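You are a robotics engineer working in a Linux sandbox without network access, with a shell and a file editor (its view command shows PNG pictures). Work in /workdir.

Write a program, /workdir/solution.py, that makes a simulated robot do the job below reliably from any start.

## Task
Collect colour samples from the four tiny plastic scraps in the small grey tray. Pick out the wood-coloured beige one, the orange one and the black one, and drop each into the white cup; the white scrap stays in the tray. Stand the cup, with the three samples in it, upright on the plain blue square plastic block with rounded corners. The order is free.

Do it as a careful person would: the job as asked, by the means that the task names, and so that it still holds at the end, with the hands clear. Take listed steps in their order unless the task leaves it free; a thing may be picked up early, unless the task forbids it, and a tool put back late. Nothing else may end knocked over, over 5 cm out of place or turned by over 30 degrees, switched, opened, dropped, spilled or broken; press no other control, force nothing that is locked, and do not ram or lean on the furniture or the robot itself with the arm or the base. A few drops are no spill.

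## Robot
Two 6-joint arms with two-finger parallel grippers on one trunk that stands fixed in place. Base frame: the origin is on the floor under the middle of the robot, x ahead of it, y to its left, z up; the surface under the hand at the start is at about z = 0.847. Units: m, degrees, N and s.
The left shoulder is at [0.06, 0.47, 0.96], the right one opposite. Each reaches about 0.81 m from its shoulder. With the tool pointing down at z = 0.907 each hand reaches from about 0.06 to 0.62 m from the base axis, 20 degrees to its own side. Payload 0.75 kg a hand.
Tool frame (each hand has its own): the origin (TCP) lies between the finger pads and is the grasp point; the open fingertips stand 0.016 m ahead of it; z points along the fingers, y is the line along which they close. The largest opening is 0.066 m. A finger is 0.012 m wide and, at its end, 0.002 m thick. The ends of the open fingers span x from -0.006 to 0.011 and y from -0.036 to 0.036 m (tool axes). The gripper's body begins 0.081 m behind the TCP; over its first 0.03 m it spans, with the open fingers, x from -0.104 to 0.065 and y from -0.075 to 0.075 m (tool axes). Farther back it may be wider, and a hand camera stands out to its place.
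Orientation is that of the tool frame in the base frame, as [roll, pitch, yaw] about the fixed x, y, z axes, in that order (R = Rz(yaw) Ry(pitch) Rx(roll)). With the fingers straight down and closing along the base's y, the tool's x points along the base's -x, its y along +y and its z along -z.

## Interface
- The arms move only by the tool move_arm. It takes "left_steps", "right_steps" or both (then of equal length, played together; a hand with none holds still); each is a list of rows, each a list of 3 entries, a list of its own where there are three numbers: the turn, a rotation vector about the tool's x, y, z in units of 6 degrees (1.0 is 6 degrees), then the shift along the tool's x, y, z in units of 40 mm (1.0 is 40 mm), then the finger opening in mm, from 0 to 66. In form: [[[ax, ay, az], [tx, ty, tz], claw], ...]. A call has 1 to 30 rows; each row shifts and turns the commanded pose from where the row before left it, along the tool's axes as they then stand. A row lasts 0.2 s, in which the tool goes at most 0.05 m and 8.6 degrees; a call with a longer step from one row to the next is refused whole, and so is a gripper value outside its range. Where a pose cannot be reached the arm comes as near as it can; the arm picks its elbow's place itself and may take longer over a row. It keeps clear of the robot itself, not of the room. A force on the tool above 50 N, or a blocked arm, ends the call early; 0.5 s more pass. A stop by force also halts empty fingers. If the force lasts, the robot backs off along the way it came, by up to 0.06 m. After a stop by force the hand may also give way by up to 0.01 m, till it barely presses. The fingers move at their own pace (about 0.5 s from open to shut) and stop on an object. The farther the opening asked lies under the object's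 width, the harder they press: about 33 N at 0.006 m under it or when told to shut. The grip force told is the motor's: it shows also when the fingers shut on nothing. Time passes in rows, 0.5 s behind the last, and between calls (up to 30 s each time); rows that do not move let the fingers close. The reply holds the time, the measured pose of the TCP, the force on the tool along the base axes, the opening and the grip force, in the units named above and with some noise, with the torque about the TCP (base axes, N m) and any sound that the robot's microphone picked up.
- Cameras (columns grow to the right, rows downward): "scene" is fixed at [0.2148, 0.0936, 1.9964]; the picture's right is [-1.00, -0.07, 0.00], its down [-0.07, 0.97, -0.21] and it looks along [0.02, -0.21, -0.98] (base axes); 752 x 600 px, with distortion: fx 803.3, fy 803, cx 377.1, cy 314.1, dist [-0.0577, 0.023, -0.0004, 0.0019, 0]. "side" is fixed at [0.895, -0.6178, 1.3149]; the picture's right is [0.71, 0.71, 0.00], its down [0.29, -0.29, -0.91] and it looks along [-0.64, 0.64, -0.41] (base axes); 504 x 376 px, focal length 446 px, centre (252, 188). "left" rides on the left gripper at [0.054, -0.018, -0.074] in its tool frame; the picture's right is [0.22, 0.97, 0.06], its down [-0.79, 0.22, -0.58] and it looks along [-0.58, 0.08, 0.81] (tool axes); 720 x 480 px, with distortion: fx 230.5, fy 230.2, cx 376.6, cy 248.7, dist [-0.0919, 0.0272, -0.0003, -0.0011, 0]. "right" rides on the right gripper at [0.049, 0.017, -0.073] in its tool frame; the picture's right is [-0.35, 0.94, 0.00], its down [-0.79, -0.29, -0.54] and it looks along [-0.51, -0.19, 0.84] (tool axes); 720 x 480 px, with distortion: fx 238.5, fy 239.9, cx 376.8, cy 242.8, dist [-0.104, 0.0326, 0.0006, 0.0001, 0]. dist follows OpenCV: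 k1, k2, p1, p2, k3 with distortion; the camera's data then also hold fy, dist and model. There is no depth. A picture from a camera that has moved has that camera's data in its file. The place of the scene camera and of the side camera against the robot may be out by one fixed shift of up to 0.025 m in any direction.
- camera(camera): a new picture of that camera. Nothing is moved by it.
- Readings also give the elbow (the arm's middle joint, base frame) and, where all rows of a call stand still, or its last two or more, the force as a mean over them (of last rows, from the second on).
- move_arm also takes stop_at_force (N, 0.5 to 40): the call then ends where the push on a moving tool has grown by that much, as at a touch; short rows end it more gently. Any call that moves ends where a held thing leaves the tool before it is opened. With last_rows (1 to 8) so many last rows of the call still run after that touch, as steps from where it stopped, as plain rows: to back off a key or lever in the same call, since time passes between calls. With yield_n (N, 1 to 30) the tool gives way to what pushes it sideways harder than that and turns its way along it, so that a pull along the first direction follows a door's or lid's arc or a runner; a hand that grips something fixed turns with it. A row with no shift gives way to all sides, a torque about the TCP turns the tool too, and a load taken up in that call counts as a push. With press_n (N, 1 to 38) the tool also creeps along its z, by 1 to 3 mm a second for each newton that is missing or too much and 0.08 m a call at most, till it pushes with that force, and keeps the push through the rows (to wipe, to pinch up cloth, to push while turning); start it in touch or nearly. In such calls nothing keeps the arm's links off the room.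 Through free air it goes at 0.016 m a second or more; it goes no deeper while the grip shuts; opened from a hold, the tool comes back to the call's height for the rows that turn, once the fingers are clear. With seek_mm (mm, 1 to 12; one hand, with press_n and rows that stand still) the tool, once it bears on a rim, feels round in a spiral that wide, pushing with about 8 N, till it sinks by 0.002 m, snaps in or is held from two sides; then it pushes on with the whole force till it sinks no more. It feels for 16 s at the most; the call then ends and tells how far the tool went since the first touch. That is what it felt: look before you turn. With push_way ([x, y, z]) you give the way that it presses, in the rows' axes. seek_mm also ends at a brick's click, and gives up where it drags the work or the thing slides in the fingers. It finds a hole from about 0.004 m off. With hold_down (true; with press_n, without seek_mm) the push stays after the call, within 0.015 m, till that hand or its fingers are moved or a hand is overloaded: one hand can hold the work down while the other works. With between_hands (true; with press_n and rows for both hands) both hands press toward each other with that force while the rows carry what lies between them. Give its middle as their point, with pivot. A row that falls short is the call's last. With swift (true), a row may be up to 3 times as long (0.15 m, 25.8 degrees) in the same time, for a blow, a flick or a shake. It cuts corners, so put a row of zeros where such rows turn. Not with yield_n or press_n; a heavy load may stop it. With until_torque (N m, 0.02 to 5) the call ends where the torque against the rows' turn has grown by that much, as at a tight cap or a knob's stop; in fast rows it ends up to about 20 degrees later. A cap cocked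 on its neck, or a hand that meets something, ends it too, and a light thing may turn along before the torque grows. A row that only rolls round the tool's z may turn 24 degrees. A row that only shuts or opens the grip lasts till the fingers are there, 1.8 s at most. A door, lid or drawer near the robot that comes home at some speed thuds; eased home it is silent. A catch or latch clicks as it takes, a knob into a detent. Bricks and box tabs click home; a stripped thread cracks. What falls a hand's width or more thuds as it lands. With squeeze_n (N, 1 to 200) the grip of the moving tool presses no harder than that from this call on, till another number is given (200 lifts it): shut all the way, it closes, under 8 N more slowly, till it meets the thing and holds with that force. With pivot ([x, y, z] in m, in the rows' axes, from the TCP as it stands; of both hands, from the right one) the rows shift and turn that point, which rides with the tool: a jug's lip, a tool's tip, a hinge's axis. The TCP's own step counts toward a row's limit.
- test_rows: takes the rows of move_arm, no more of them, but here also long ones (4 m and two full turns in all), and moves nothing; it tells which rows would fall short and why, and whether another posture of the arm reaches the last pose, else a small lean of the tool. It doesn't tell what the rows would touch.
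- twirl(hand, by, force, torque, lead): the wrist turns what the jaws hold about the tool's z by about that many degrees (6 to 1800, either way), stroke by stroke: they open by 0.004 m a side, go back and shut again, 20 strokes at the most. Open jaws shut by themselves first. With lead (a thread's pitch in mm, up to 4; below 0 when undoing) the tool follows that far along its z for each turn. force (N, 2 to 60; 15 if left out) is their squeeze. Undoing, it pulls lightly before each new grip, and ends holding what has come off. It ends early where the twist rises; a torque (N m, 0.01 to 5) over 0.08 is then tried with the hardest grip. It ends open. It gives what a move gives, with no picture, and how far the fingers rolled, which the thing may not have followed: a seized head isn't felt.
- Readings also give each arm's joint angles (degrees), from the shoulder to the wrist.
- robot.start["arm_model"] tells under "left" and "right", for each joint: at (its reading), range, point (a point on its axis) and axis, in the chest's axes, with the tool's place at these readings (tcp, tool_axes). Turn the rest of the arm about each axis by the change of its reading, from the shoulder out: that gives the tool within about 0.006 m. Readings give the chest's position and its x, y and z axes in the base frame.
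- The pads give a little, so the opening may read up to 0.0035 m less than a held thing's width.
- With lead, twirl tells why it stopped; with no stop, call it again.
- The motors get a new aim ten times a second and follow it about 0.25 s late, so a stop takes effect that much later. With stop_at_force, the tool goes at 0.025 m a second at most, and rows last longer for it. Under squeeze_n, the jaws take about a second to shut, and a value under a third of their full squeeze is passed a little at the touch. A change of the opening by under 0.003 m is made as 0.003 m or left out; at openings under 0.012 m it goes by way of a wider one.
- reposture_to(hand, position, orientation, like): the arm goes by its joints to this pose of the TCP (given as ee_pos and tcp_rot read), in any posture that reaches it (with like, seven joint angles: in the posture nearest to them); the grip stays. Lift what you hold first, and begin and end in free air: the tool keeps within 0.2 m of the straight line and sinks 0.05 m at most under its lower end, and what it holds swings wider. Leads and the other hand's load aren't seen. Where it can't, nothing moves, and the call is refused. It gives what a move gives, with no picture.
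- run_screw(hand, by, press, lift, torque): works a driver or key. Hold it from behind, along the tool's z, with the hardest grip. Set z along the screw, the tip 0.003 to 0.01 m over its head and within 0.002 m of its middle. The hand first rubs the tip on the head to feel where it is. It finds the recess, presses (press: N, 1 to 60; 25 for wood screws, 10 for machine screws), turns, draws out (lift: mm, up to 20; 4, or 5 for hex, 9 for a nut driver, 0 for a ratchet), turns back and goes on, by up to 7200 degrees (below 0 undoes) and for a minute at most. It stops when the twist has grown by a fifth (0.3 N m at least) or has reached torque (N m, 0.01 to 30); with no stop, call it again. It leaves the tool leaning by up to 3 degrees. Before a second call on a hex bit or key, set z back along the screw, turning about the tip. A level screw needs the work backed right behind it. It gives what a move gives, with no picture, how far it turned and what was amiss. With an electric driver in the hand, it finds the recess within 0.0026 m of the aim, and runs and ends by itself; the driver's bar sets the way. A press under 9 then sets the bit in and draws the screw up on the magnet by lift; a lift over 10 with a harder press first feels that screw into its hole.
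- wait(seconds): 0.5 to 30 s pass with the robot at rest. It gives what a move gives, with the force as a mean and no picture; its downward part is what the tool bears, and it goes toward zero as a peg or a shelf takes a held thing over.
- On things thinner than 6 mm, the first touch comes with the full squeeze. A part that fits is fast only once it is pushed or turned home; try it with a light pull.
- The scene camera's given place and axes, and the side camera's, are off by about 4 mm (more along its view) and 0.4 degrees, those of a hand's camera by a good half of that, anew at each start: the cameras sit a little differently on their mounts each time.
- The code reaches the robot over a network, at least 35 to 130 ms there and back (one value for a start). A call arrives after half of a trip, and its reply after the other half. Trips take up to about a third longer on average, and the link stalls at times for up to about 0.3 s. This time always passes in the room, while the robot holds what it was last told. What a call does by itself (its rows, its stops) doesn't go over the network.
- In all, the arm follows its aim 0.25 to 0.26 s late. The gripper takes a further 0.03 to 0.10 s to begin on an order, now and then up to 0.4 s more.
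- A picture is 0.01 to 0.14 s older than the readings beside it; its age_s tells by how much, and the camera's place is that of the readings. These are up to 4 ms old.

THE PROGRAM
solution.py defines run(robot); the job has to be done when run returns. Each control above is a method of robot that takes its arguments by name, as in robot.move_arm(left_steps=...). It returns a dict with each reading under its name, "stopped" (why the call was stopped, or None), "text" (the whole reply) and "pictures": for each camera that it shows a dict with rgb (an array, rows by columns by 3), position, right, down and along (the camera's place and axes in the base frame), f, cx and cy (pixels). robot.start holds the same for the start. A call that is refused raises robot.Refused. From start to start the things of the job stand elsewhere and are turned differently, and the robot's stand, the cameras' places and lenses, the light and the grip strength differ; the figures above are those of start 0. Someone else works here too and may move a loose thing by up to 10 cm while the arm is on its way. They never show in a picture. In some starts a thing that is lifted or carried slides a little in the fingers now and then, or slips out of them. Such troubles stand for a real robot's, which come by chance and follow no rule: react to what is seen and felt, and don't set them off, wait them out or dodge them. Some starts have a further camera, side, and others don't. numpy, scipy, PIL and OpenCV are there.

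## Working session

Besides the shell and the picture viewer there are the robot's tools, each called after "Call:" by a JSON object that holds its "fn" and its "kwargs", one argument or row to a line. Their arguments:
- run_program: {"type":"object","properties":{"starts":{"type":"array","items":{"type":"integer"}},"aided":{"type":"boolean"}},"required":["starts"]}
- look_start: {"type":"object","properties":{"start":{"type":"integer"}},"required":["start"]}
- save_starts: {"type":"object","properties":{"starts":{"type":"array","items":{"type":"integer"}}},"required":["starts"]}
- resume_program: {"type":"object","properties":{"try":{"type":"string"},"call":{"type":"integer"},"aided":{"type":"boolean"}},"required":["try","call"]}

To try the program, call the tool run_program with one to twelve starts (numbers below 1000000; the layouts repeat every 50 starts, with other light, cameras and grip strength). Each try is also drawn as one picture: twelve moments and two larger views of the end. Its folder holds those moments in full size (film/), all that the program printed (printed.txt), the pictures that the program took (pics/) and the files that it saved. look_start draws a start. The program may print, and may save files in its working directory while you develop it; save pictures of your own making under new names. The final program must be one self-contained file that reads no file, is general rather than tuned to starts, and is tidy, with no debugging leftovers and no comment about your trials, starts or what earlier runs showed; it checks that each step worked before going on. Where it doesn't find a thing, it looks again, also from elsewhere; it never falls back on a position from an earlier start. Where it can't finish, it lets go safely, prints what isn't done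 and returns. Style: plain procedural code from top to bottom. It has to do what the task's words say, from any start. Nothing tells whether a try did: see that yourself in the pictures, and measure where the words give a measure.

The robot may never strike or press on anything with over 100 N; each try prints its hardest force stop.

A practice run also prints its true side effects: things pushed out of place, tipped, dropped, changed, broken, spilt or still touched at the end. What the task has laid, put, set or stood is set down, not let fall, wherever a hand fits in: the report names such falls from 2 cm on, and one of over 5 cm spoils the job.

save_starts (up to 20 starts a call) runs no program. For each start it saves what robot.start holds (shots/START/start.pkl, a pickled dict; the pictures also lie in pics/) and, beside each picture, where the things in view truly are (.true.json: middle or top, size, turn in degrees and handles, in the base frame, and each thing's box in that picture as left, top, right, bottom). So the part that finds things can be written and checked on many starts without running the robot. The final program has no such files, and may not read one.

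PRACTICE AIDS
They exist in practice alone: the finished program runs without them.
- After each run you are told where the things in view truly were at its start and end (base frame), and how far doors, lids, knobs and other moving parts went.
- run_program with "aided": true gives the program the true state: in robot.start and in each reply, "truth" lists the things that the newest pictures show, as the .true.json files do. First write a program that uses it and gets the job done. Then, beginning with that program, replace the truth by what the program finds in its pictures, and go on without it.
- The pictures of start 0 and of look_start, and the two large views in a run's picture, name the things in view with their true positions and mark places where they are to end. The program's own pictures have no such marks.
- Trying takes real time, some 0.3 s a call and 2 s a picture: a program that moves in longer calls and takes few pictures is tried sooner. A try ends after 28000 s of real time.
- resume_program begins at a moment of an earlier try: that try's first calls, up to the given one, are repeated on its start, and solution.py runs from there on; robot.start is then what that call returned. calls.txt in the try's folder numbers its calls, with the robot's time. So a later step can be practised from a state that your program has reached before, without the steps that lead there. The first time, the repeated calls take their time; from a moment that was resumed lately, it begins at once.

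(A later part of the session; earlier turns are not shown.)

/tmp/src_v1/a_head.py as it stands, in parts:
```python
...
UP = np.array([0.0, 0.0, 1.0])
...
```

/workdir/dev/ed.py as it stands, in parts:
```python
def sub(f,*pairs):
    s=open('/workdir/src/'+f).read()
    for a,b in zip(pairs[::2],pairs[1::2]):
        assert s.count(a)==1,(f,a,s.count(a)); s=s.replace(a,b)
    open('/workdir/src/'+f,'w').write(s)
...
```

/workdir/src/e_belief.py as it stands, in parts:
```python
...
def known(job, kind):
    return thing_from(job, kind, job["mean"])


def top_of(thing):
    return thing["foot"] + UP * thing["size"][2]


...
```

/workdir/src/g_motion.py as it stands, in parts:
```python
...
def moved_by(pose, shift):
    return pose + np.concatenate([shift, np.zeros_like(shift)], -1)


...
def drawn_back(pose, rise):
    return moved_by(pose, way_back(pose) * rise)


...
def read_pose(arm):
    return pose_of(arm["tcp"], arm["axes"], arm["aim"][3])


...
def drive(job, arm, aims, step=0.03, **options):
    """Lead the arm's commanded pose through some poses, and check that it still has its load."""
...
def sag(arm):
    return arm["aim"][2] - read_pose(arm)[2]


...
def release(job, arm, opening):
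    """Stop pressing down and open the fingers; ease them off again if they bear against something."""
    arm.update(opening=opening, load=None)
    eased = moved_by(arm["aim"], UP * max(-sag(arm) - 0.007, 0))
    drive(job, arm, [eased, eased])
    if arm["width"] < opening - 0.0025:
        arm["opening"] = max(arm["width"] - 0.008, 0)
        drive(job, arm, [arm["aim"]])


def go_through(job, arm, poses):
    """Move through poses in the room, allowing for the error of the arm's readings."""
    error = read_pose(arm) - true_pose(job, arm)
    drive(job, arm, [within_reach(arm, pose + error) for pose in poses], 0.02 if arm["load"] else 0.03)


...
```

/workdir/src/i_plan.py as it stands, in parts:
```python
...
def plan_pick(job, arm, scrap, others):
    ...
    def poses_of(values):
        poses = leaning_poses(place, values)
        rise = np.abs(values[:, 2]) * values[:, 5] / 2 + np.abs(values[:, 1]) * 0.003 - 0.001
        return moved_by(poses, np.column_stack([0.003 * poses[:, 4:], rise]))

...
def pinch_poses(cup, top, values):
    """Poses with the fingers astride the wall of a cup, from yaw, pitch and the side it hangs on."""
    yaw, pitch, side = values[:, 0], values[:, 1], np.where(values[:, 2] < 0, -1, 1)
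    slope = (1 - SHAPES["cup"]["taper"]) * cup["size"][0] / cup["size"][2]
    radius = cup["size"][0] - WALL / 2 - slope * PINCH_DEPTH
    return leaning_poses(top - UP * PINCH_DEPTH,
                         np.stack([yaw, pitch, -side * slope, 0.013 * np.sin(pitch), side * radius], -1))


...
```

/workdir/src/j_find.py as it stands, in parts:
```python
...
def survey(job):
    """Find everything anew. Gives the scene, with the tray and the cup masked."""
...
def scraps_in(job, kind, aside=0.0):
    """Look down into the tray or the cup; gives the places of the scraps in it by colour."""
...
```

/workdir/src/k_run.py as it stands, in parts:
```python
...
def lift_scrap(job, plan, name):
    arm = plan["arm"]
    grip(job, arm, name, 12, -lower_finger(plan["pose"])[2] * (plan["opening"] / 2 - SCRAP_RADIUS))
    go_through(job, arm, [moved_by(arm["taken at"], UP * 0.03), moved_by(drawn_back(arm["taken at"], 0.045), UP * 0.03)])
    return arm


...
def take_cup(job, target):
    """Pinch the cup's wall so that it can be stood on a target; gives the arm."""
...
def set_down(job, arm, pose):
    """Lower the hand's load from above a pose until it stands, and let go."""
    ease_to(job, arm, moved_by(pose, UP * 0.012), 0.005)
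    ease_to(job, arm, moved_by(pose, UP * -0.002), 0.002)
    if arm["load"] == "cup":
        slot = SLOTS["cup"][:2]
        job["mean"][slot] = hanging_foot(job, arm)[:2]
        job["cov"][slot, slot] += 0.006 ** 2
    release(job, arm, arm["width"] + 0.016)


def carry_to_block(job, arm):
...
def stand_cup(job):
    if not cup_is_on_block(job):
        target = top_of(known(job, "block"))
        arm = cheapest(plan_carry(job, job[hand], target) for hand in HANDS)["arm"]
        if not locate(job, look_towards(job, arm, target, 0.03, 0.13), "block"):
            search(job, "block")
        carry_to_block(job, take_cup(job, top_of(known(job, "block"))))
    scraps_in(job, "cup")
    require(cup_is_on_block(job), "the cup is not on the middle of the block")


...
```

```bash
cd /workdir && cat src/a_head.py src/b_cam.py src/c_fingers.py src/d_things.py src/e_belief.py
```

```text
"""Put the beige, orange and black scraps into the cup and stand the cup on the blue block."""
import cv2
import numpy as np
from scipy import ndimage
from scipy.spatial.transform import Rotation

UP = np.array([0.0, 0.0, 1.0])
SAMPLES = ("beige", "black", "orange")


class Setback(Exception):
    """A step did not work out."""


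def require(condition, trouble):
    if not condition:
        raise Setback(trouble)


# ---------------------------------------------------------------- pictures

def turn(rotvec):
    return Rotation.from_rotvec(rotvec).as_matrix()


def unit(v):
    return v / np.maximum(np.linalg.norm(v, axis=-1, keepdims=True), 1e-12)


def make_view(picture):
    """A picture with its camera and its tones: log brightness, warmth and greenness."""
    rgb = np.asarray(picture["rgb"], np.float32)
    red, green, blue = cv2.split(np.log(cv2.GaussianBlur(rgb, (0, 0), 0.7) + 10))
    axes = np.array([picture["right"], picture["down"], picture["along"]], float)
    return {"tone": cv2.merge([(red + green + blue) / 3, red - blue, green - (red + blue) / 2]),
            "free": np.ones(rgb.shape[:2], np.float32),
            "eye": np.array(picture["position"], float),
            "axes": Rotation.from_matrix(axes).as_matrix(),
            "focal": np.array([picture["f"], picture.get("fy", picture["f"])], float),
            "centre": np.array([picture["cx"], picture["cy"]], float),
            "dist": np.array(picture.get("dist", np.zeros(5)), float)}


def distort(view, x, y):
    k1, k2, p1, p2, k3 = view["dist"]
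    x, y = np.clip(x, -30, 30), np.clip(y, -30, 30)
    r2 = np.minimum(x * x + y * y, 9.0)
    gain = 1 + r2 * (k1 + r2 * (k2 + r2 * k3)) + 2 * (p1 * y + p2 * x)
    return np.stack([x * gain + p2 * r2, y * gain + p1 * r2], -1)


def project(view, points):
    q = (points - view["eye"]) @ view["axes"].T
    depth = np.maximum(q[..., 2], 1e-4)
    return distort(view, q[..., 0] / depth, q[..., 1] / depth) * view["focal"] + view["centre"]


def sample(image, pixels):
    grid = np.float32(pixels).reshape(len(pixels), -1, 2)
    return cv2.remap(image, grid, None, cv2.INTER_LINEAR).reshape(pixels.shape[:-1] + image.shape[2:])


def shifted(view, shift, rotvec, pivot):
    """The view with its camera turned about the pivot and then shifted."""
    rot = turn(rotvec)
    return dict(view, eye=pivot + rot @ (view["eye"] - pivot) + shift, axes=view["axes"] @ rot.T)


def edge_strength(view, pixels, normals, contrast, offsets):
    """How well the tone steps across the normals suit the expected contrast, from 0 to 1.

    A contrast is three weights: brighter inside, cooler inside, and any step in brightness.
    """
    line = pixels[:, None] + offsets[:, None] * normals[:, None]
    inside, outside = line - normals[:, None], line + normals[:, None]
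    step = sample(view["tone"], inside) - sample(view["tone"], outside)
    clear = np.minimum(sample(view["free"], inside), sample(view["free"], outside)) > 0.999
    raw = (contrast[:, :1] * step[..., 0] - contrast[:, 1:2] * step[..., 1]
           + contrast[:, 2:] * np.abs(step[..., 0]))
    raw = np.maximum(raw, 0) * clear
    return raw / (raw + 0.15)


def fit_edges(model, guess, mean, information, reaches):
    """Pull a model's outline onto the picture's edges, against a Gaussian prior.

    model(values, like) gives the view, the outline's points, points 1 mm outside them and
    their contrasts; like fixes which points are visible. Gives the values, their information,
    the share of the visible outline that lies on edges and the share that is visible.
    """
    values = np.array(guess, float)
    for reach in reaches:
        view, points, beyond, contrast = model(values, values)
        pixels = project(view, points)
        normals = unit(project(view, beyond) - pixels)
        blur = np.maximum(0.55 * np.linalg.norm(project(view, beyond) - pixels, axis=1), 1)
        offsets = np.linspace(-reach, reach, 4 * int(np.ceil(reach)) + 1)
        strength = edge_strength(view, pixels, normals, contrast, offsets)
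        votes = ndimage.uniform_filter1d(strength, 3, axis=0) * np.exp(-0.5 * (offsets / reach) ** 2)
        peak = votes.argmax(1)
        near = np.abs(offsets - offsets[peak][:, None]) < 1.3
        best = (strength * near).max(1)
        pull = np.maximum(strength - 0.75 * best[:, None], 0) * near + 1e-9
        gap = pull @ offsets / pull.sum(1)
        slopes = []
        for nudge in np.eye(len(values)) * 1e-5:
            moved = project(*model(values + nudge, values)[:2])
            slopes.append(((moved - pixels) * normals).sum(1) / 1e-5)
        slopes = np.array(slopes).T
        visible = sample(view["free"], pixels) > 0.999
        change = np.zeros(len(values))
        for scale in (reach, reach / 2, reach / 3, reach / 4):
            miss = (gap - slopes @ change) / np.maximum(scale, 0.6 * blur)
            weight = 0.6 * np.minimum(best, 0.5) * visible / (blur * (1 + miss ** 2)) ** 2
            total = information + slopes.T @ (slopes * weight[:, None])
            change = np.linalg.solve(total, slopes.T @ (weight * gap) + information @ (mean - values))
        values += change
    on_edge = visible & (np.abs(gap - slopes @ change) < blur) & (best > 0.25)
    return values, total, on_edge.sum() / max(visible.sum(), 1), visible.mean()


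# ---------------------------------------------------------------- fingers

TIP = np.array([0.0033, 0.0, 0.016])    # middle of the fingertips in the tool frame


def finger_edge(back, side, opening, camera_side, outer):
    """Points on one long edge of a wedge-shaped finger, so far back from its tip."""
    x = 0.0078 + 0.206 * back if camera_side else -0.0009 - 0.355 * back
    if camera_side:
        x = x + np.clip(back - 0.054, 0, 0.008)
    y = np.minimum(0.0018 + 0.427 * back, 0.028) if outer else 0.095 * back - 0.0001
    return np.stack([x, side * (opening / 2 + y), TIP[2] - back], -1)


def find_camera_mount(view, opening, mean, information):
    """Correct a hand camera's place in the tool frame by the outline of the fingers."""
    back = np.linspace(0.001, 0.046, 16)
    lines = []
    for side in (-1, 1):
        lines += [finger_edge(back, side, opening, True, True),
                  finger_edge(back, side, opening, False, False),
                  np.linspace([0, side * opening / 2, 0.0144], [0.006, side * opening / 2, 0.0144], 5)]
    points = np.vstack(lines)
    along = np.vstack([np.tile(unit(line[-1] - line[0]), (len(line), 1)) for line in lines])
    core = np.sign(points) * [0, opening / 2 + 0.005, 0] + [0.002, 0, -0.005]
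    outward = unit(np.cross(along, points - view["eye"]))
    outward *= np.sign(((points - core) * outward).sum(1))[:, None]
    contrast = np.tile([-1.0, 0, 0], (len(points), 1))

    def model(values, _):
        return shifted(view, values[:3], values[3:], view["eye"]), points, points + 1e-3 * outward, contrast

    return fit_edges(model, mean, mean, information, (20, 12, 8, 5, 3, 2))


def mask_fingers(view, opening):
    """Mark what the fingers hide in a view that is given in the tool frame."""
    hidden = np.zeros(view["free"].shape, np.uint8)
    for side in (-1, 1):
        for start in np.arange(0, 0.075, 0.005):
            back = np.array([start, start + 0.005])
            corners = np.vstack([finger_edge(back, side, opening, a, b) for a in (0, 1) for b in (0, 1)])
            pixels = np.int32(np.clip(project(view, corners), -2000, 2000))
            cv2.fillConvexPoly(hidden, cv2.convexHull(pixels), 1)
    view["free"] = np.float32(1 - cv2.dilate(hidden, np.ones((7, 7), np.uint8)))


# ---------------------------------------------------------------- tray, cup and block

# A size is half the length, half the width and the height. The radii of the corners and of
# the top edge (lip) are shares of the half width; taper is the foot's width over the top's.
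SHAPES = {
    "tray": {"size": (0.070, 0.045, 0.045), "corner": 0.215, "lip": 0.029, "taper": 1.0,
             "contrast": (0, 1, 0.3)},
    "cup": {"size": (0.0385, 0.0385, 0.075), "corner": 1.0, "lip": 0.043, "taper": 0.8,
            "contrast": (0.6, 1, 0)},
    "block": {"size": (0.055, 0.055, 0.030), "corner": 0.23, "lip": 0.04, "taper": 1.0,
              "contrast": (0, 0.6, 0)},
}
FLOOR = 0.004       # thickness of the tray's and the cup's floor
CUP_FLOOR = 0.74    # radius of the cup's floor over that of its rim


def ring(kind, size):
    """Points and outward normals round a thing's top, in its own frame."""
    radius = SHAPES[kind]["corner"] * size[1]
    core = np.array(size[:2]) - radius
    signs = np.array([[1, 1], [-1, 1], [-1, -1], [1, -1], [1, 1]])
    bent, straight = (16, 0) if kind == "cup" else (3, 14)
    points, normals = [], []
    for k in range(4):
        angles = np.pi / 2 * (k + np.r_[(np.arange(bent) + 0.5) / bent, np.ones(straight)])
        share = np.r_[np.zeros(bent), (np.arange(straight) + 0.5) / max(straight, 1)][:, None]
        normals.append(np.stack([np.cos(angles), np.sin(angles)], -1))
        points.append(core * (signs[k] + share * (signs[k + 1] - signs[k])) + radius * normals[-1])
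    return np.vstack(points), np.vstack(normals)


def to_room(thing, points):
    return points @ turn(UP * thing["yaw"]).T + thing["foot"]


def to_thing(thing, points):
    return (points - thing["foot"]) @ turn(UP * thing["yaw"])


def raised(points, height):
    return np.concatenate([points, np.full(points.shape[:-1] + (1,), height)], -1)


def outline(thing, eye):
    """The edges of a thing that show from an eye given in its own frame."""
    kind, shape = thing["kind"], SHAPES[thing["kind"]]
    flat, normals = ring(kind, thing["size"])
    usual, height = ring(kind, shape["size"])[0], shape["size"][2]
    outward = raised(normals, 0.0)
    flare = (1 - shape["taper"]) * (eye[2] / height - 1)
    facing = ((eye[:2] - usual * (1 + flare)) * normals).sum(1) / max(eye[2] - height, 0.01)
    wall_shows = facing > 0
    lip = shape["lip"] * thing["size"][1]
    rim = raised(flat - lip * normals, thing["size"][2] - lip)
    across = unit(np.cross(np.cross(UP, outward), eye - rim))
    at_rim, at_foot = ((1, 0.2, 0), (0.5, -0.5, 0)) if thing["on block"] else (shape["contrast"], (0, 0.8, 0.2))
    parts = [(rim + lip * across, across, at_rim, ~wall_shows),
             (raised(flat * shape["taper"], 0.001), outward, at_foot, wall_shows)]
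    if kind != "block":
        parts += [(rim + lip * across, across, (1, 0.3, 0), wall_shows),
                  (rim - lip * across, across, (-1, 0, 0), (facing > -0.15) | (kind == "tray"))]
    if kind == "cup":
        sight = usual * CUP_FLOOR + (eye[:2] - usual * CUP_FLOOR) * height / max(eye[2], height)
        parts.append((raised(flat * CUP_FLOOR, FLOOR), outward, (-1, 0, 0),
                      np.linalg.norm(sight, axis=1) < 0.85 * shape["size"][0]))
    points = np.vstack([points[shows] for points, _, _, shows in parts])
    beyond = points + 1e-3 * np.vstack([way[shows] for _, way, _, shows in parts])
    contrast = np.vstack([np.tile(contrast, (shows.sum(), 1)) for _, _, contrast, shows in parts])
    return to_room(thing, points), to_room(thing, beyond), contrast


# ---------------------------------------------------------------- where things are

# One Kalman filter holds the bench's height, each thing's place, turn and size, and how far
# each camera truly is from its reading (a shift and a turn; for a hand, about its TCP).
SLOTS = {name: np.arange(1 + 6 * k, 7 + 6 * k)
         for k, name in enumerate(("scene", "left", "right", "tray", "cup", "block"))}
WORK_AREA = (np.array([0.18, -0.66]), np.array([0.74, 0.56]))
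WAYS = np.stack([np.cos(np.arange(24) * np.pi / 12), np.sin(np.arange(24) * np.pi / 12)], -1)


def first_belief():
    mean, cov = np.zeros(37), np.zeros((37, 37))
    mean[0], cov[0, 0] = 0.85, 0.007 ** 2
    hand = [0.005, 0.005, 0.003] + [0.045] * 3
    spreads = {"scene": [0.011] * 3 + [0.006] * 3, "left": hand, "right": hand,
               "tray": [1, 1, 3, 0.004, 0.003, 0.0023],
               "cup": [1, 1, 1e-3, 1e-5, 1e-5, 3e-4],
               "block": [1, 1, 3, 1e-4, 1e-4, 0.0013]}
    for name, slot in SLOTS.items():
        cov[slot, slot] = np.square(spreads[name])
    for kind, shape in SHAPES.items():
        slot = SLOTS[kind]
        mean[slot] = np.r_[0.4, 0, 0, shape["size"]]
        if kind != "tray":
            cov[np.ix_(slot[3:], slot[3:])] += 0.05 ** 2 * np.outer(shape["size"], shape["size"])
    return mean, cov


def thing_from(job, kind, mean):
    values, block = mean[SLOTS[kind]], job["mean"][SLOTS["block"]]
    on_block = kind == "cup" and "block" in job["seen"] and np.linalg.norm(values[:2] - block[:2]) < block[3] + 0.01
    return {"kind": kind, "foot": np.r_[values[:2], mean[0] + on_block * block[5]], "yaw": values[2],
            "size": values[3:], "on block": on_block}


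def known(job, kind):
    return thing_from(job, kind, job["mean"])


def top_of(thing):
    return thing["foot"] + UP * thing["size"][2]


def corrected(view, mean):
    error = mean[SLOTS[view["name"]]]
    return shifted(view, error[:3], error[3:], view["pivot"])


def plan_view(view, low, high, height, step):
    """A level grid of points, the picture's tones there, and where the picture shows them."""
    grid = np.stack(np.meshgrid(np.arange(low[0], high[0], step), np.arange(low[1], high[1], step),
                                indexing="ij"), -1)
    pixels = project(view, raised(grid, height))
    return grid, sample(view["tone"], pixels), sample(view["free"], pixels) > 0.999


def edge_maps(view, thing, low, high, height, step):
    """For 24 outward directions, how near each point of a level grid is to a fitting edge."""
    grid, tone, shown = plan_view(view, low, high, height, step)
    kind = thing["kind"]
    shade = {"tray": 0.15, "cup": 0.6, "block": 0.0}[kind] * tone[..., 0] - (not thing["on block"]) * tone[..., 1]
    slope = np.stack(np.gradient(shade), -1) * ndimage.binary_erosion(shown)[..., None]
    size = np.linalg.norm(slope, axis=-1)
    maps = []
    for way in WAYS:
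        match = np.maximum(-slope @ way / (size + 1e-6), 0) ** 6
        edge = np.float32(match * size / (size + (0.3 if kind == "block" else 0.1)))
        maps.append(cv2.blur(cv2.dilate(edge, np.ones((5, 5))), (3, 3)))
    return grid, np.array(maps)


def likely_places(view, thing, low, high, count):
    """Places and turns at which the picture has edges like those of a thing's silhouette."""
    step = 0.0025
    grid, edges = edge_maps(view, thing, low, high, top_of(thing)[2], step)
    if thing["kind"] != "cup":
        wall_shows = np.moveaxis((view["eye"][:2] - grid) @ WAYS.T, -1, 0) > 0
        edges = np.where(wall_shows, edge_maps(view, thing, low, high, thing["foot"][2], step)[1], edges)
    rows, columns = grid.shape[:2]
    edges = np.pad(edges, ((0, 0), (48, 48), (48, 48)))
    flat, normals = ring(thing["kind"], thing["size"])
    yaws = np.radians(np.arange(0, {"tray": 180, "cup": 1, "block": 90}[thing["kind"]], 7.5))
    scores = np.zeros((len(yaws), rows, columns), np.float32)
    for score, yaw in zip(scores, yaws):
        cells = np.int32(np.round(flat @ turn(UP * yaw)[:2, :2].T / step)) + 48
        ways = np.int32(np.round((np.arctan2(normals[:, 1], normals[:, 0]) + yaw) * 12 / np.pi)) % 24
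        for (i, j), way in zip(cells, ways):
            score += edges[way, i:i + rows, j:j + columns]
    places = []
    for _ in range(count):
        k, i, j = np.unravel_index(scores.argmax(), scores.shape)
        places.append(np.r_[grid[i, j], yaws[k]])
        scores[:, max(i - 5, 0):i + 6, max(j - 5, 0):j + 6] = 0
    return places


def colours(view, thing):
    """The tone of a thing's top, and of its rim, against the tone around it."""
    flat = ring(thing["kind"], thing["size"])[0]
    tones = []
    for scales in ((0.3, 0.5, 0.7), (0.96,), (1.3, 1.6, 1.9)):
        pixels = project(view, to_room(thing, raised(np.vstack([flat * s for s in scales]), thing["size"][2])))
        shown = sample(view["free"], pixels) > 0.999
        tones.append(np.median(sample(view["tone"], pixels)[shown], 0) if shown.any() else np.zeros(3))
    return tones[0] - tones[2], tones[1] - tones[2]


def has_its_colour(view, thing):
    top, rim = colours(view, thing)
    if thing["kind"] == "block":
        return top[1] < -0.35 and top[2] < 0.25
    if thing["kind"] == "cup":
        return rim[0] > 0.05 and (rim[1] < 0 or thing["on block"])
    return top[0] < 0.25 and rim[1] < 0 and top[2] < 0.2


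def fit_thing(job, view, kind, guess, freedom):
    """Fit a thing that may have moved by about so much; gives the belief that would follow."""
    slot = SLOTS[kind]
    used = np.r_[0, SLOTS[view["name"]], slot]
    cov = job["cov"].copy()
    cov[slot[:3], slot[:3]] += np.square([freedom, freedom, 0 if kind == "cup" else 10 * freedom])
    information = np.linalg.inv(cov[np.ix_(used, used)])

    def unpack(values):
        mean = job["mean"].copy()
        mean[used] = values
        return corrected(view, mean), thing_from(job, kind, mean)

    def model(values, like):
        (seen, thing), (seen_like, thing_like) = unpack(values), unpack(like)
        return (seen,) + outline(thing, to_thing(thing_like, seen_like["eye"]))

    reaches = (18, 12, 8, 6, 4, 3, 2) if view["name"] in ("left", "right") else (8, 6, 4, 3, 2, 2)
    values, total, match, visible = fit_edges(model, guess[used], job["mean"][used], information, reaches)
    change = values - job["mean"][used]
    gain = cov[:, used] @ information
    rival = {"tray": "block", "block": "tray"}.get(kind)
    taken = rival in job["seen"] and np.linalg.norm(values[7:9] - job["mean"][SLOTS[rival][:2]]) < 0.06
    expected = kind in job["seen"] and freedom < 0.01
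    recognised = visible > 0.15 if expected else visible > 0.35 and has_its_colour(*unpack(values))
    plausible = change @ information @ change < 30 and recognised and not taken
    return {"mean": job["mean"] + gain @ change,
            "cov": cov - gain @ (cov[np.ix_(used, used)] - np.linalg.inv(total)) @ gain.T,
            "dbg": (match, visible, change @ information @ change, *np.concatenate(colours(*unpack(values)))),  #DEV
            "score": (match - 0.3 * (1 - visible)) * plausible}


def free_beside(view, thing):
    """The part of a view that is still free with a thing in it."""
    flat = ring(thing["kind"], thing["size"] + 0.003)[0]
    hull = np.vstack([raised(flat, thing["size"][2]), raised(flat * SHAPES[thing["kind"]]["taper"], 0)])
    pixels = np.int32(np.clip(project(view, to_room(thing, hull)), -2000, 2000))
    return cv2.fillConvexPoly(view["free"].copy(), cv2.convexHull(pixels), 0)


def locate(job, view, kind):
    """Find a thing in a view, where it was or anywhere else, and update the belief."""
    slot = SLOTS[kind]
    if kind == "block" and view["cup"]:
        view = dict(view, free=free_beside(corrected(view, job["mean"]), view["cup"]))
    fits = [fit_thing(job, view, kind, job["mean"], 0.0007)] if kind in job["seen"] else []
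    if not fits or fits[0]["score"] < 0.75:
        low, high = WORK_AREA
        if view["name"] in ("left", "right"):
            low, high = view["eye"][:2] - 0.28, view["eye"][:2] + 0.28
        period = np.pi if kind == "tray" else np.pi / 2
        thing = dict(known(job, kind), **{"foot": UP * job["mean"][0], "on block": False})
        places = likely_places(corrected(view, job["mean"]), thing, low, high, 4)
        if kind == "cup" and "block" in job["seen"]:
            top = top_of(known(job, "block"))
            thing.update({"foot": top, "on block": True})
            places += likely_places(corrected(view, job["mean"]), thing, top[:2] - 0.06, top[:2] + 0.06, 1)
        loose = []
        for place in places:
            guess = job["mean"].copy()
            place[2] -= period * np.round((place[2] - guess[slot[2]]) / period)
            guess[slot[:3]] = place
            loose.append(fit_thing(job, view, kind, guess, 0.1))
        moved = max(loose, key=lambda fit: fit["score"])
        job["dbg"] = loose  #DEV
        fits += [fit_thing(job, view, kind, moved["mean"], 0.0007), dict(moved, score=moved["score"] - 0.06)]
    best = max(fits, key=lambda fit: fit["score"])
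    dev_located(job, view, kind, fits, best)  #DEV
    unmoved = kind in job["seen"] and np.abs(best["mean"] - job["mean"])[slot[:2]].max() < 0.005
    if best["score"] < (0.42 if unmoved else 0.5 if kind == "cup" else 0.6):
        return False
    job["mean"], job["cov"] = best["mean"], (best["cov"] + best["cov"].T) / 2
    job["seen"].add(kind)
    return True
```

```bash
cd /workdir && cat src/f_scraps.py src/h_look.py src/j_find.py dev/hooks.py dev/ed.py dev/cupst.py dev/sum.py
```

```text
# ---------------------------------------------------------------- scraps

WALL = 0.003
SCRAP_RADIUS = 0.008
SCRAP_HEIGHT = 0.012
LEAST_AREA = {"orange": 28, "beige": 18, "white": 28, "black": 30}      # square millimetres


def edge_distance(thing, flat):
    """How far points, in a thing's own frame, lie outside the outline of its top."""
    radius = SHAPES[thing["kind"]]["corner"] * thing["size"][1]
    over = np.abs(flat[..., :2]) - (thing["size"][:2] - radius)
    return np.linalg.norm(np.maximum(over, 0), axis=-1) + np.minimum(over.max(-1), 0) - radius


def room_inside(holder, points):
    """How far points, in the frame of the tray or the cup, lie inside its wall."""
    narrowing = (1 - SHAPES[holder["kind"]]["taper"]) * holder["size"][0] / holder["size"][2]
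    return narrowing * np.minimum(points[..., 2] - holder["size"][2], 0) - WALL - edge_distance(holder, points)


def running_median(image, shown, rows, columns):
    """The median of the shown cells at the given offsets from each cell."""
    pad = max(np.abs(rows).max(), np.abs(columns).max())
    padded = np.pad(np.where(shown, image, np.inf), pad, constant_values=np.inf)
    stack = np.sort([padded[pad + i:pad + i + image.shape[0], pad + j:pad + j + image.shape[1]]
                     for i in rows for j in columns], axis=0)
    middle = np.take_along_axis(stack, np.isfinite(stack).sum(0)[None] // 2, 0)[0]
    return np.where(shown, middle, image)


def standing_out(image, shown):
    """By how much each cell lies above and below its surroundings; long bands don't count."""
    wide, long = np.arange(-15, 16, 3), np.arange(-28, 29, 2)
    grounds = [running_median(image, shown, *offsets) for offsets in ((wide, wide), (long, [0]), ([0], long))]
    return image - np.max(grounds, 0), np.min(grounds, 0) - image


def ramp(values, low, high):
    return np.clip((values - low) / (high - low), 0, 1)


def hollows(image, shown, outlets):
    """How deep each cell lies in a hollow of a scrap's size that is open along at most so many lines."""
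    padded = np.pad(np.where(shown, image, -99), 12, constant_values=-99)
    lines = (np.ones((1, 23)), np.ones((23, 1)), np.eye(17), np.eye(17)[::-1])
    brims = np.sort([ndimage.grey_closing(padded, footprint=line) for line in lines], 0)
    return brims[outlets, 12:-12, 12:-12] - image


def likeness(colour, tone, shown, kind):
    """How much each cell looks like a part of the scrap of a colour, from 0 to 1."""
    if colour == "orange":
        return ramp(standing_out(tone[..., 1] - 2.5 * tone[..., 2], shown)[0], 0.4, 0.65)
    if colour == "beige":
        return ramp(standing_out(tone[..., 1], shown)[0], 0.1, 0.25)
    light, dark = standing_out(tone[..., 0], shown)
    if colour == "white":
        return ramp(light, 0.04, 0.14) * ramp(ndimage.white_tophat(tone[..., 0], 13), 0.15, 0.3)
    return ramp(dark, 0.15, 0.4) * ramp(hollows(tone[..., 0], shown, int(kind == "tray")), 0.2, 0.45)


def find_scraps(view, holder):
    """For each colour, the likeliest place in the tray or the cup, in its own frame, and the area seen."""
    axes = [np.arange(-half, half, 0.001) for half in holder["size"][:2]]
    middle = FLOOR + SCRAP_HEIGHT / 2
    grid = raised(np.stack(np.meshgrid(*axes, indexing="ij"), -1), middle)
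    pixels = project(view, to_room(holder, grid))
    sight = to_thing(holder, view["eye"]) - grid
    at_rim = grid + sight * (holder["size"][2] - middle) / sight[..., 2:]
    room = room_inside(holder, grid)
    shown = (sample(view["free"], pixels) > 0.999) & (room > -0.002) & (room_inside(holder, at_rim) > 0.001)
    tone, found, unclaimed = sample(view["tone"], pixels), {}, shown.copy()
    for colour, least in LEAST_AREA.items():
        sign = likeness(colour, tone, shown, holder["kind"]) * unclaimed
        centre = grid.reshape(-1, 3)[(ndimage.gaussian_filter(sign, 5, mode="constant") * (room > 0.004)).argmax()]
        for _ in range(3):
            weight = sign * (np.linalg.norm(grid - centre, axis=-1) < 0.012) + 1e-9
            centre = np.tensordot(weight, grid, 2) / weight.sum()
        no_shadow = ramp(room_inside(holder, centre), 0.003, 0.007) if colour == "black" else 1
        found[colour] = {"at": centre, "area": weight.sum() * no_shadow}
        if weight.sum() > least:
            hull = cv2.convexHull(cv2.findNonZero(np.uint8(weight > weight.max() / 3)))
            covered = cv2.fillConvexPoly(np.zeros(shown.shape, np.uint8), hull, 1)
            covered = ndimage.distance_transform_edt(1 - covered) < 3.2
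            tone[covered, 1] = np.median(tone[shown, 1])
            unclaimed &= ~covered
    return found


# ---------------------------------------------------------------- looking

def start_job(robot):
    mean, cov = first_belief()
    job = {"robot": robot, "mean": mean, "cov": cov, "seen": set(), "random": np.random.default_rng(0),
           "in tray": {}, "in cup": {}, "dropped": 0, "tries": dict.fromkeys(SAMPLES, 0)}
    job.update({hand: {"name": hand, "parked": False, "load": None, "looked from": np.zeros(6)} for hand in HANDS})
    take_readings(job, robot.start)
    for hand in HANDS:
        arm, view = job[hand], make_view(robot.start["pictures"][hand])
        arm["shoulder"] = np.add(robot.start["chest position"], robot.start["arm_model"][hand]["point"][1])
        arm["aim"], arm["opening"] = pose_of(arm["tcp"], arm["axes"], 0), 0.02
        arm["camera"] = dict(view, eye=(view["eye"] - arm["tcp"]) @ arm["axes"], axes=view["axes"] @ arm["axes"])
        arm["mount"] = find_camera_mount(arm["camera"], arm["width"], np.zeros(6),
                                         np.diag(np.repeat([0.002, 0.004], 3) ** -2))[0]
    return job


def hanging_foot(job, arm):
    """Where the foot of the cup in a hand is."""
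    pose = true_pose(job, arm)
    return pose[:3] + axes_of(pose) @ arm["hang"]


def look(job, camera):
    view = dict(make_view(job["robot"].camera(camera=camera)["pictures"][camera]), name=camera)
    view["cup"] = known(job, "cup") if "cup" in job["seen"] else None
    for hand in HANDS:
        if job[hand]["load"] == "cup":
            view["cup"]["foot"] = hanging_foot(job, job[hand])
    if camera == "scene":
        return dict(view, pivot=view["eye"])
    arm, slot = job[camera], SLOTS[camera]
    arm["axes"] = view["axes"].T @ arm["camera"]["axes"]
    arm["tcp"] = view["eye"] - arm["axes"] @ arm["camera"]["eye"]
    moved = np.linalg.norm((read_pose(arm) - arm["looked from"]) / np.repeat([0.15, 0.6], 3))
    arm["looked from"] = read_pose(arm)
    job["cov"][slot, slot] += (np.repeat([0.003, 0.016], 3) * np.clip(moved, 0.35, 1)) ** 2
    view = dict(view, eye=arm["camera"]["eye"], axes=arm["camera"]["axes"])
    view = shifted(view, arm["mount"][:3], arm["mount"][3:], view["eye"])
    mask_fingers(view, arm["width"])
    return dict(view, eye=arm["tcp"] + arm["axes"] @ view["eye"], axes=view["axes"] @ arm["axes"].T,
                pivot=arm["tcp"])


# ---------------------------------------------------------------- finding things

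def nearest_arm(job, point):
    return min((job[hand] for hand in HANDS), key=lambda arm: np.linalg.norm(point - arm["shoulder"]))


def loaded_arm(job):
    return next((job[hand] for hand in HANDS if job[hand]["load"]), None)


def cheapest(plans):
    """The plan that costs least, with a little preference for the arm that is already out."""
    return min(plans, key=lambda plan: plan["cost"] + plan.get("later", 0) + 1.5 * plan["arm"]["parked"])


def look_towards(job, arm, point, short, height):
    """A picture with the hand some way short of a point on the bench."""
    distance = min(np.linalg.norm(point[:2] - arm["shoulder"][:2]) - short, 0.62)
    place = arm["shoulder"][:2] + distance * outward(arm, point)
    pose = np.r_[place, job["mean"][0] + height, heading(arm, point), 0, 0]
    travel(job, arm, at_height(pose, travel_height(job)))
    return look(job, arm["name"])


def search(job, kind):
    """Look for a thing with the scene camera, and with the hands' cameras from several places."""
    last = known(job, kind)["foot"]
    spots = [np.array([x, y, last[2]]) for x in (0.38, 0.52) for y in np.linspace(-0.42, 0.3, 4)]
    for spot in [last] + sorted(spots, key=lambda spot: np.linalg.norm(spot - last)):
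        park_arms(job)
        if locate(job, look(job, "scene"), kind):
            return
        if locate(job, look_towards(job, nearest_arm(job, spot), spot, 0.04, 0.19), kind):
            return
    raise Setback(f"the {kind} is not to be seen standing anywhere")


def survey(job):
    """Find everything anew. Gives the scene, with the tray and the cup masked."""
    park_arms(job)
    view = look(job, "scene")
    for kind in ("block", "cup", "tray"):
        if not locate(job, view, kind):
            search(job, kind)
    for kind in ("cup", "tray"):
        view["free"] = free_beside(corrected(view, job["mean"]), known(job, kind))
    return view


def first_look(job):
    job["first scene"] = survey(job)
    foot = known(job, "tray")["foot"]
    locate(job, look_towards(job, nearest_arm(job, foot), foot, 0.07, 0.13), "tray")


def close_in(job, kind, make_plan):
    """Go to where a plan wants to look at a thing; plan again if the thing has been moved.

    Gives the plan, the picture, and how far the thing is from where the plan took it to be.
    """
    for _ in range(4):
        before, plan = known(job, kind)["foot"], make_plan()
        travel(job, plan["arm"], plan["hover"])
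        view = look(job, plan["arm"]["name"])
        if not locate(job, view, kind):
            search(job, kind)
        elif np.linalg.norm(known(job, kind)["foot"] - before) < 0.015:
            return dict(plan, view=view, origin=before)
    raise Setback(f"the {kind} does not show from close by")


def confirm(job, arm, kind):
    """Check with the hand's camera that a thing is still where it was."""
    before = known(job, kind)["foot"]
    require(locate(job, look(job, arm["name"]), kind), f"the {kind} does not show under the hand")
    require(np.linalg.norm(known(job, kind)["foot"] - before) < 0.006, f"the {kind} has moved")


def rim_of(thing):
    return to_room(thing, raised(ring(thing["kind"], thing["size"])[0][::2], thing["size"][2]))


def scraps_in(job, kind, aside=0.0):
    """Look down into the tray or the cup; gives the places of the scraps in it by colour."""
    def make_plan():
        return cheapest(plan_look(job, job[hand], rim_of(known(job, kind)), aside) for hand in HANDS)

    view = close_in(job, kind, make_plan)["view"]
    found = find_scraps(corrected(view, job["mean"]), known(job, kind))
    dev_scraps(job, view, found, kind)  #DEV
    job["in " + kind] = {colour: to_room(known(job, kind), scrap["at"]) for colour, scrap in found.items()
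                         if scrap["area"] > LEAST_AREA[colour]}
    return job["in " + kind]


def new_spots(before, view, height):
    """A level grid, and how much a spot of a scrap's size stands out at each cell as new."""
    view = dict(view, tone=view["tone"] - before["tone"], free=view["free"] * before["free"])
    grid, change, shown = plan_view(view, *WORK_AREA, height, 0.002)
    change = np.linalg.norm(change - np.median(change[shown], 0), axis=-1) * shown
    around = np.float32(np.abs(np.hypot(*np.mgrid[-17:18, -17:18]) - 13) < 4)
    nearby = cv2.filter2D(change, -1, around) / np.maximum(cv2.filter2D(np.float32(shown), -1, around), 1)
    return grid, ndimage.gaussian_filter(change, 1.2) - 3 * nearby


def find_stray(job):
    """Where a scrap has come to lie on the bench or the block, if the scene camera shows one."""
    view = corrected(survey(job), job["mean"])
    block, height = known(job, "block"), job["mean"][0] + SCRAP_HEIGHT / 2
    grid, spots = new_spots(job["first scene"], view, height)
    route = np.linspace(known(job, "tray")["foot"][:2], known(job, "cup")["foot"][:2], 10)
    spots /= 1 + (np.linalg.norm(grid[..., None, :] - route, axis=-1).min(-1) / 0.2) ** 4
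    best = np.unravel_index(spots.argmax(), spots.shape)
    dev_say("   stray", grid[best] * 1e3, round(spots[best], 2))  #DEV
    if spots[best] < 0.13:
        return None
    place = np.r_[grid[best], height]
    higher = place + (view["eye"] - place) * block["size"][2] / (view["eye"] - place)[2]
    return higher if edge_distance(block, to_thing(block, higher)) < 0 else place


# ---- development hooks
import pickle, time, inspect, traceback, io
np.set_printoptions(precision=1, suppress=True, linewidth=220)
DEV = {"log": [], "out": io.StringIO(), "n": 0, "views": []}
def dev_say(*a): print(*a, file=DEV["out"])
def dev_moved(job, arm, reply):
    who = [f.function for f in inspect.stack(0)[2:5]]
    h = arm["name"]
    dev_say("%3d t%.0f %s %s" % (DEV["n"], reply["t"], h[0], "<".join(who)), np.round(true_pose(job, arm) * [1e3, 1e3, 1e3, 57.3, 57.3, 57.3] - [0, 0, 1e3 * job["mean"][0], 0, 0, 0]).astype(int).tolist(),
            "lag", (read_pose(arm) - arm["aim"])[:3] * 1e3, "F", np.round(reply[h + "_contact_force"]).astype(int).tolist(), "w%.1f g%.0f" % (arm["width"] * 1e3, reply[h + "_gripper_force"]), reply["stopped"] or "",
            *[l for l in reply["text"].split("\n") if not l.startswith(("t:", "left", "right", "chest"))])
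def dev_located(job, view, kind, fits, best):
    t = thing_from(job, kind, best["mean"])
    dev_say("%3d   %s sees %s %d/%d score %.2f" % (DEV["n"], view["name"], kind, [f is best for f in fits].index(True), len(fits), best["score"]), "m%.2f v%.2f c%.0f" % tuple(best["dbg"][:3]), t["foot"] * 1e3, "%.0f" % np.degrees(t["yaw"]), t["size"] * 1e3, "err", best["mean"][SLOTS[view["name"]]] * [1e3, 1e3, 1e3, 57, 57, 57])
def dev_scraps(job, view, found, kind="tray"):
    dev_say("%3d   scraps" % DEV["n"], " ".join("%s a%.0f (%.1f %.1f)" % (c[:3], f["area"], *(f["at"][:2] * 1e3)) for c, f in found.items()))
    v = corrected(view, job["mean"])
    DEV["views"].append(dict(n=DEV["n"], view={k: v[k] for k in v if k not in ("tone", "free")}, free=np.packbits(v["free"] > 0.5), thing=known(job, kind)))
class DevRobot:
    def __init__(s, r): s.r = r; s.start = r.start; s.Refused = r.Refused; s.keep("start", {}, r.start)
    def keep(s, name, kw, r):
        DEV["log"].append((name, kw, dict(r, pictures={c: dict(p, rgb=None) for c, p in r.get("pictures", {}).items()})))
    def __getattr__(s, name):
        def call(**kw):
            r = getattr(s.r, name)(**kw); DEV["n"] += 1; s.keep(name, kw, r); return r
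        return call
plain_run = run
def run(robot):
    try: plain_run(DevRobot(robot))
    except Exception: print(traceback.format_exc()[-600:]); dev_say(traceback.format_exc())
    finally:
        pickle.dump((DEV["log"], DEV["views"]), open("calls.pkl", "wb")); open("dev.txt", "w").write(DEV["out"].getvalue())
def sub(f,*pairs):
    s=open('/workdir/src/'+f).read()
    for a,b in zip(pairs[::2],pairs[1::2]):
        assert s.count(a)==1,(f,a,s.count(a)); s=s.replace(a,b)
    open('/workdir/src/'+f,'w').write(s)
def cut(f,a,b,new=''):
    s=open('/workdir/src/'+f).read(); i=s.index(a); j=s.index(b,i) if b else len(s); open('/workdir/src/'+f,'w').write(s[:i]+new+s[j:])
import sys,glob,pickle,numpy as np,re
np.set_printoptions(precision=0,suppress=True)
for d in sorted(f for a in sys.argv[1:] for f in glob.glob(f'/workdir/runs/{a}*')):
    L,V=pickle.load(open(d+'/calls.pkl','rb')); t=open(d+'/dev.txt').read()
    m=re.search(r'(\d+) t\d+ . grip<take_cup\S* (\[.*?\]).* w(\S+)',t); r=re.search(r'(\d+) t\d+ . release<set_down<carry',t)
    if not m or not r: continue
    n,k=int(m.group(1)),int(r.group(1)); p=eval(m.group(2))
    def tr(name,n):
        for i in range(n,-1,-1):
            for x in L[i][2].get('truth',[]):
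                if x['name']==name and 'centre' in x: return x
    c=lambda n:np.array(tr('desiccant cup',n)['centre'])*1e3
    c0=tr('desiccant cup',0)
    if not c0: continue
    y=np.radians(p[3]); E=len(L)-1
    print(d.split('/')[-1],'pitch %.0f depth %.0f w%s'%(p[4]*np.cos(y)+p[5]*np.sin(y),c0['size'][2]*1e3-p[2],m.group(3)),'pre',(c(n-1)-c(0))[:2],'grip',c(n)-c(n-1),'tilt',[tr('desiccant cup',i)['tilt'] for i in (n,n+1,k-1)],'release',c(k)-c(k-1),'leave',(c(E)-c(k))[:2],'off',(c(E)-np.array(tr('weighing riser',E)['centre'])*1e3)[:2])
"""summary of runs: setbacks, scores, truth jumps"""
import sys,glob,pickle,numpy as np,re
for d in sorted((f for a in sys.argv[1:] for f in glob.glob(f'/workdir/runs/{a}*')),key=lambda f:(f.split('_')[0],int(f.split('start')[1]))):
    t=open(d+'/dev.txt').read(); L=t.split('\n')
    sc=lambda k:[float(x) for x in re.findall(r'(?:left|right) sees %s \S+ score (\S+)'%k,t)] or [9]
    miss=[[float(x) for x in m.split()] for m in re.findall(r'ease miss \[(.*)\]\n[^\n]* (?:grip|bear_down)<',t)]
    over=min(float(m.split()[2]) for m in re.findall(r'ease miss \[(.*)\]',t))
    print(d.split('/')[-1],'min tray %.2f cup %.2f block %.2f'%tuple(min(sc(k)) for k in ('tray','cup','block')),'free',t.count('free left'),'search',t.count('<search'),'cost',' '.join(re.findall(r'chose \S+ \S+ (\d+)',t)),'grips',' '.join(re.findall(r' grip<.* w(\S+) ',t)),'miss',' '.join('%.0f/%.0f'%(np.hypot(*m[:2]),m[2]) for m in miss),'over',over)
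    for i,l in enumerate(L):
        if l.startswith(('SETBACK','Traceback')): print('    ',L[i-1][:170]); print('    ',l[:150])
```

```bash
cd /workdir && python3 dev/cupst.py 017 018 019; grep -n -A22 "grip<take_cup" runs/019_start36/dev.txt | cut -c1-190 | head -50
```

```text
017_start0 pitch -0 depth 21 w3.2 pre [0. 0.] grip [0. 0. 1.] tilt [1, 2, 1] release [0. 0. 0.] leave [0. 0.] off [ 2. -2.]
017_start1 pitch 27 depth 23 w4.6 pre [0. 0.] grip [2. 2. 1.] tilt [1, 2, 2] release [0. 0. 0.] leave [-3.  5.] off [0. 4.]
017_start12 pitch -0 depth 20 w3.3 pre [0. 0.] grip [-1.  1.  0.] tilt [0, 1, 2] release [ 0. -1. -1.] leave [0. 0.] off [ 0. -2.]
017_start16 pitch 12 depth 23 w2.3 pre [0. 0.] grip [-1.  2.  0.] tilt [1, 4, 3] release [-3.  1. -1.] leave [-3. -1.] off [-1.  1.]
017_start19 pitch 17 depth 23 w3.9 pre [0. 0.] grip [3. 1. 0.] tilt [0, 1, 1] release [ 0.  0. -1.] leave [0. 0.] off [ 0. -2.]
017_start21 pitch 5 depth 25 w5.6 pre [0. 0.] grip [0. 0. 0.] tilt [0, 0, 1] release [1. 0. 0.] leave [0. 0.] off [0. 4.]
017_start23 pitch 33 depth 22 w5.1 pre [0. 0.] grip [3. 0. 2.] tilt [1, 0, 4] release [ 0. -1. -1.] leave [0. 0.] off [ 3. -1.]
017_start24 pitch 33 depth 22 w3.8 pre [0. 0.] grip [ 2. -1.  1.] tilt [3, 6, 8] release [-4. -5. -2.] leave [-4.  2.] off [ 1. -5.]
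017_start3 pitch 2 depth 20 w2.3 pre [0. 0.] grip [ 1. -1.  0.] tilt [1, 1, 0] release [-1.  0. -1.] leave [0. 0.] off [2. 0.]
017_start5 pitch 3 depth 23 w8.1 pre [0. 0.] grip [0. 0. 0.] tilt [0, 1, 1] release [ 0.  0. -1.] leave [0. 0.] off [-1.  0.]
017_start6 pitch -1 depth 23 w2.8 pre [0. 0.] grip [0. 2. 0.] tilt [1, 2, 2] release [ 0.  0. -1.] leave [0. 0.] off [2. 2.]
018_start74 pitch 40 depth 24 w5.4 pre [0. 0.] grip [-1. -4.  2.] tilt [4, 9, 12] release [ 1. -4.  2.] leave [8. 7.] off [17. -1.]
019_start25 pitch 17 depth 24 w8.2 pre [0. 0.] grip [-1.  0.  0.] tilt [0, 3, 0] release [0. 0. 0.] leave [0. 0.] off [0. 4.]
019_start26 pitch 8 depth 20 w3.7 pre [0. 0.] grip [ 0. -3.  0.] tilt [0, 2, 1] release [-1.  0.  0.] leave [0. 0.] off [ 0. -4.]
019_start30 pitch 2 depth 23 w8.0 pre [0. 0.] grip [0. 0. 0.] tilt [0, 0, 0] release [0. 0. 0.] leave [0. 0.] off [-1.  5.]
019_start33 pitch 17 depth 22 w3.8 pre [0. 0.] grip [-3.  3.  0.] tilt [0, 2, 1] release [-2. -2.  1.] leave [-3. -2.] off [-6.  0.]
019_start34 pitch 30 depth 22 w3.2 pre [0. 0.] grip [ 3. -3.  3.] tilt [6, 5, 7] release [ 0.  8. -3.] leave [0. 0.] off [4. 3.]
019_start36 pitch 36 depth 22 w4.8 pre [0. 0.] grip [ 0. -3.  0.] tilt [0, 5, 6] release [-7. -8. -3.] leave [-2. -2.] off [ -5. -14.]
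019_start37 pitch 27 depth 27 w4.4 pre [0. 0.] grip [-2. -1.  1.] tilt [2, 1, 1] release [-1. -1.  1.] leave [-3. -1.] off [-6.  0.]
019_start38 pitch 33 depth 26 w4.6 pre [0. 0.] grip [-2. -3.  2.] tilt [5, 5, 8] release [-10.   0.   1.] leave [-9. -7.] off [-19.  -7.]
019_start39 pitch -1 depth 24 w2.2 pre [0. 0.] grip [2. 0. 0.] tilt [0, 2, 1] release [-1.  0.  0.] leave [0. 0.] off [0. 2.]
019_start54 pitch -0 depth 23 w3.0 pre [0. 0.] grip [-1. -2.  1.] tilt [0, 2, 1] release [-1.  1.  0.] leave [0. 0.] off [-3.  0.]
019_start68 pitch -0 depth 23 w3.2 pre [0. 0.] grip [1. 0. 1.] tilt [1, 3, 3] release [-1.  2. -1.] leave [0. 0.] off [ 5. -3.]
019_start81 pitch 31 depth 23 w4.6 pre [0. 0.] grip [ 0. -2.  1.] tilt [2, 3, 4] release [-3. -2.  0.] leave [-3. -2.] off [-5. -6.]
189: 97 t130 r grip<take_cup<stand_cup [515, 39, 53, 27, 30, 21] lag [ 0.5 -0.1  5. ] F [-2, -1, 5] w4.8 g13 
190-  carry right [26.8 36.6 -0.2 12.1] 23.7
191- 98 t135 r go_through<travel<carry_to_block [469, -209, 117, 12, 34, 13] lag [-2.3  1.8 -7.4] F [10, 7, 3] w4.3 g12 
192- 99   right sees block 0/1 score 0.78 m1.00 v0.26 c0 [ 456.3 -177.9  845.4] 18 [53.7 53.7 29.1] err [ 0.3 -3.7  2.5  1.4  0.2 -0.3]
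193-100 t136 r ease_to<set_down<carry_to_block [473, -210, 114, 12, 35, 14] lag [-0.7  1.8  3.1] F [3, 4, 6] w4.3 g11 
194-   ease miss [ 1.3  0.2 20.1]
195-101 t137 r ease_to<set_down<carry_to_block [472, -210, 105, 12, 35, 14] lag [-0.   1.8  5.8] F [1, 3, 6] w4.3 g12 
196-   ease miss [ 0.6  0.1 10.7]
197-102 t138 r ease_to<set_down<carry_to_block [472, -211, 96, 12, 35, 14] lag [0.8 1.4 4.9] F [1, 2, 5] w4.3 g12 
198-   ease miss [ 0.8 -0.5  2.4]
199-103 t139 r ease_to<set_down<carry_to_block [472, -211, 87, 12, 35, 13] lag [1.5 1.  5.3] F [2, 2, 5] w4.3 g11 
200-   ease miss [ 0.7 -0.4  6.6]
201-104 t140 r ease_to<set_down<carry_to_block [472, -210, 85, 12, 35, 14] lag [2.7 1.  9.3] F [3, 1, 9] w4.3 g12 
202-   ease miss [1.2 0.1 5.3]
203-105 t141 r ease_to<set_down<carry_to_block [473, -210, 84, 12, 35, 14] lag [ 4.1  1.6 12.6] F [0, -2, 9] w4.3 g12 
204-   ease miss [1.4 0.6 4. ]
205-106 t141 r ease_to<set_down<carry_to_block [472, -209, 84, 12, 35, 14] lag [ 5.1  2.7 16.2] F [2, 2, 12] w4.3 g12 
206-   ease miss [1.  1.  3.5]
207-107 t142 r ease_to<set_down<carry_to_block [472, -209, 83, 13, 35, 14] lag [ 5.8  4.1 17.7] F [6, 6, 14] w4.6 g12 
208-   ease miss [0.6 1.5 2.7]
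209-108 t143 r release<set_down<carry_to_block [465, -212, 74, 13, 33, 13] lag [-0.9  1.  -1.6] F [3, 3, -1] w20.6 g0 
210-  look left [ 90.1 -32.4 -21.7  83.7  21.7  49.3] 27.1
211-  look right [12.5  0.5 15.3 43.1 12.9  0.1] 4.4
```

```bash
cd /workdir/dev && python3 - <<'E'
from ed import *
sub('i_plan.py','0.013 * np.sin(pitch)','0.018 * np.sin(pitch)','np.abs(values[:, 1]) * 0.003 - 0.001','np.abs(values[:, 1]) * 0.003 + 0.0005')
sub('g_motion.py','''    """Stop pressing down and open the fingers; ease them off again if they bear against something."""
    arm.update(opening=opening, load=None)
    eased = moved_by(arm["aim"], UP * max(-sag(arm) - 0.007, 0))
    drive(job, arm, [eased, eased])
''','''    """Stop pressing down and open the fingers; ease them off again if they bear against something."""
    if sag(arm) < -0.008:
        drive(job, arm, [moved_by(arm["aim"], (read_pose(arm) - arm["aim"])[:3] - UP * 0.004)])
    arm.update(opening=opening, load=None)
    drive(job, arm, [arm["aim"], arm["aim"]])
''')
sub('k_run.py','arm["width"] + 0.016)','arm["width"] + (0.024 if arm["load"] == "cup" else 0.01))',
'''        carry_to_block(job, take_cup(job, top_of(known(job, "block"))))
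    scraps_in(job, "cup")
''','''        carry_to_block(job, take_cup(job, top_of(known(job, "block"))))
    scraps_in(job, "cup")
    survey(job)
''',
'''    go_through(job, arm, [moved_by(arm["taken at"], UP * 0.03), moved_by(drawn_back(arm["taken at"], 0.045), UP * 0.03)])
''','''    lifted = moved_by(arm["taken at"], UP * 0.03)
    go_through(job, arm, [lifted, drawn_back(lifted, 0.045)])
''')
E
cd .. && python3 dev/build.py
```

```text
1358 lines
unused: ['time']
```

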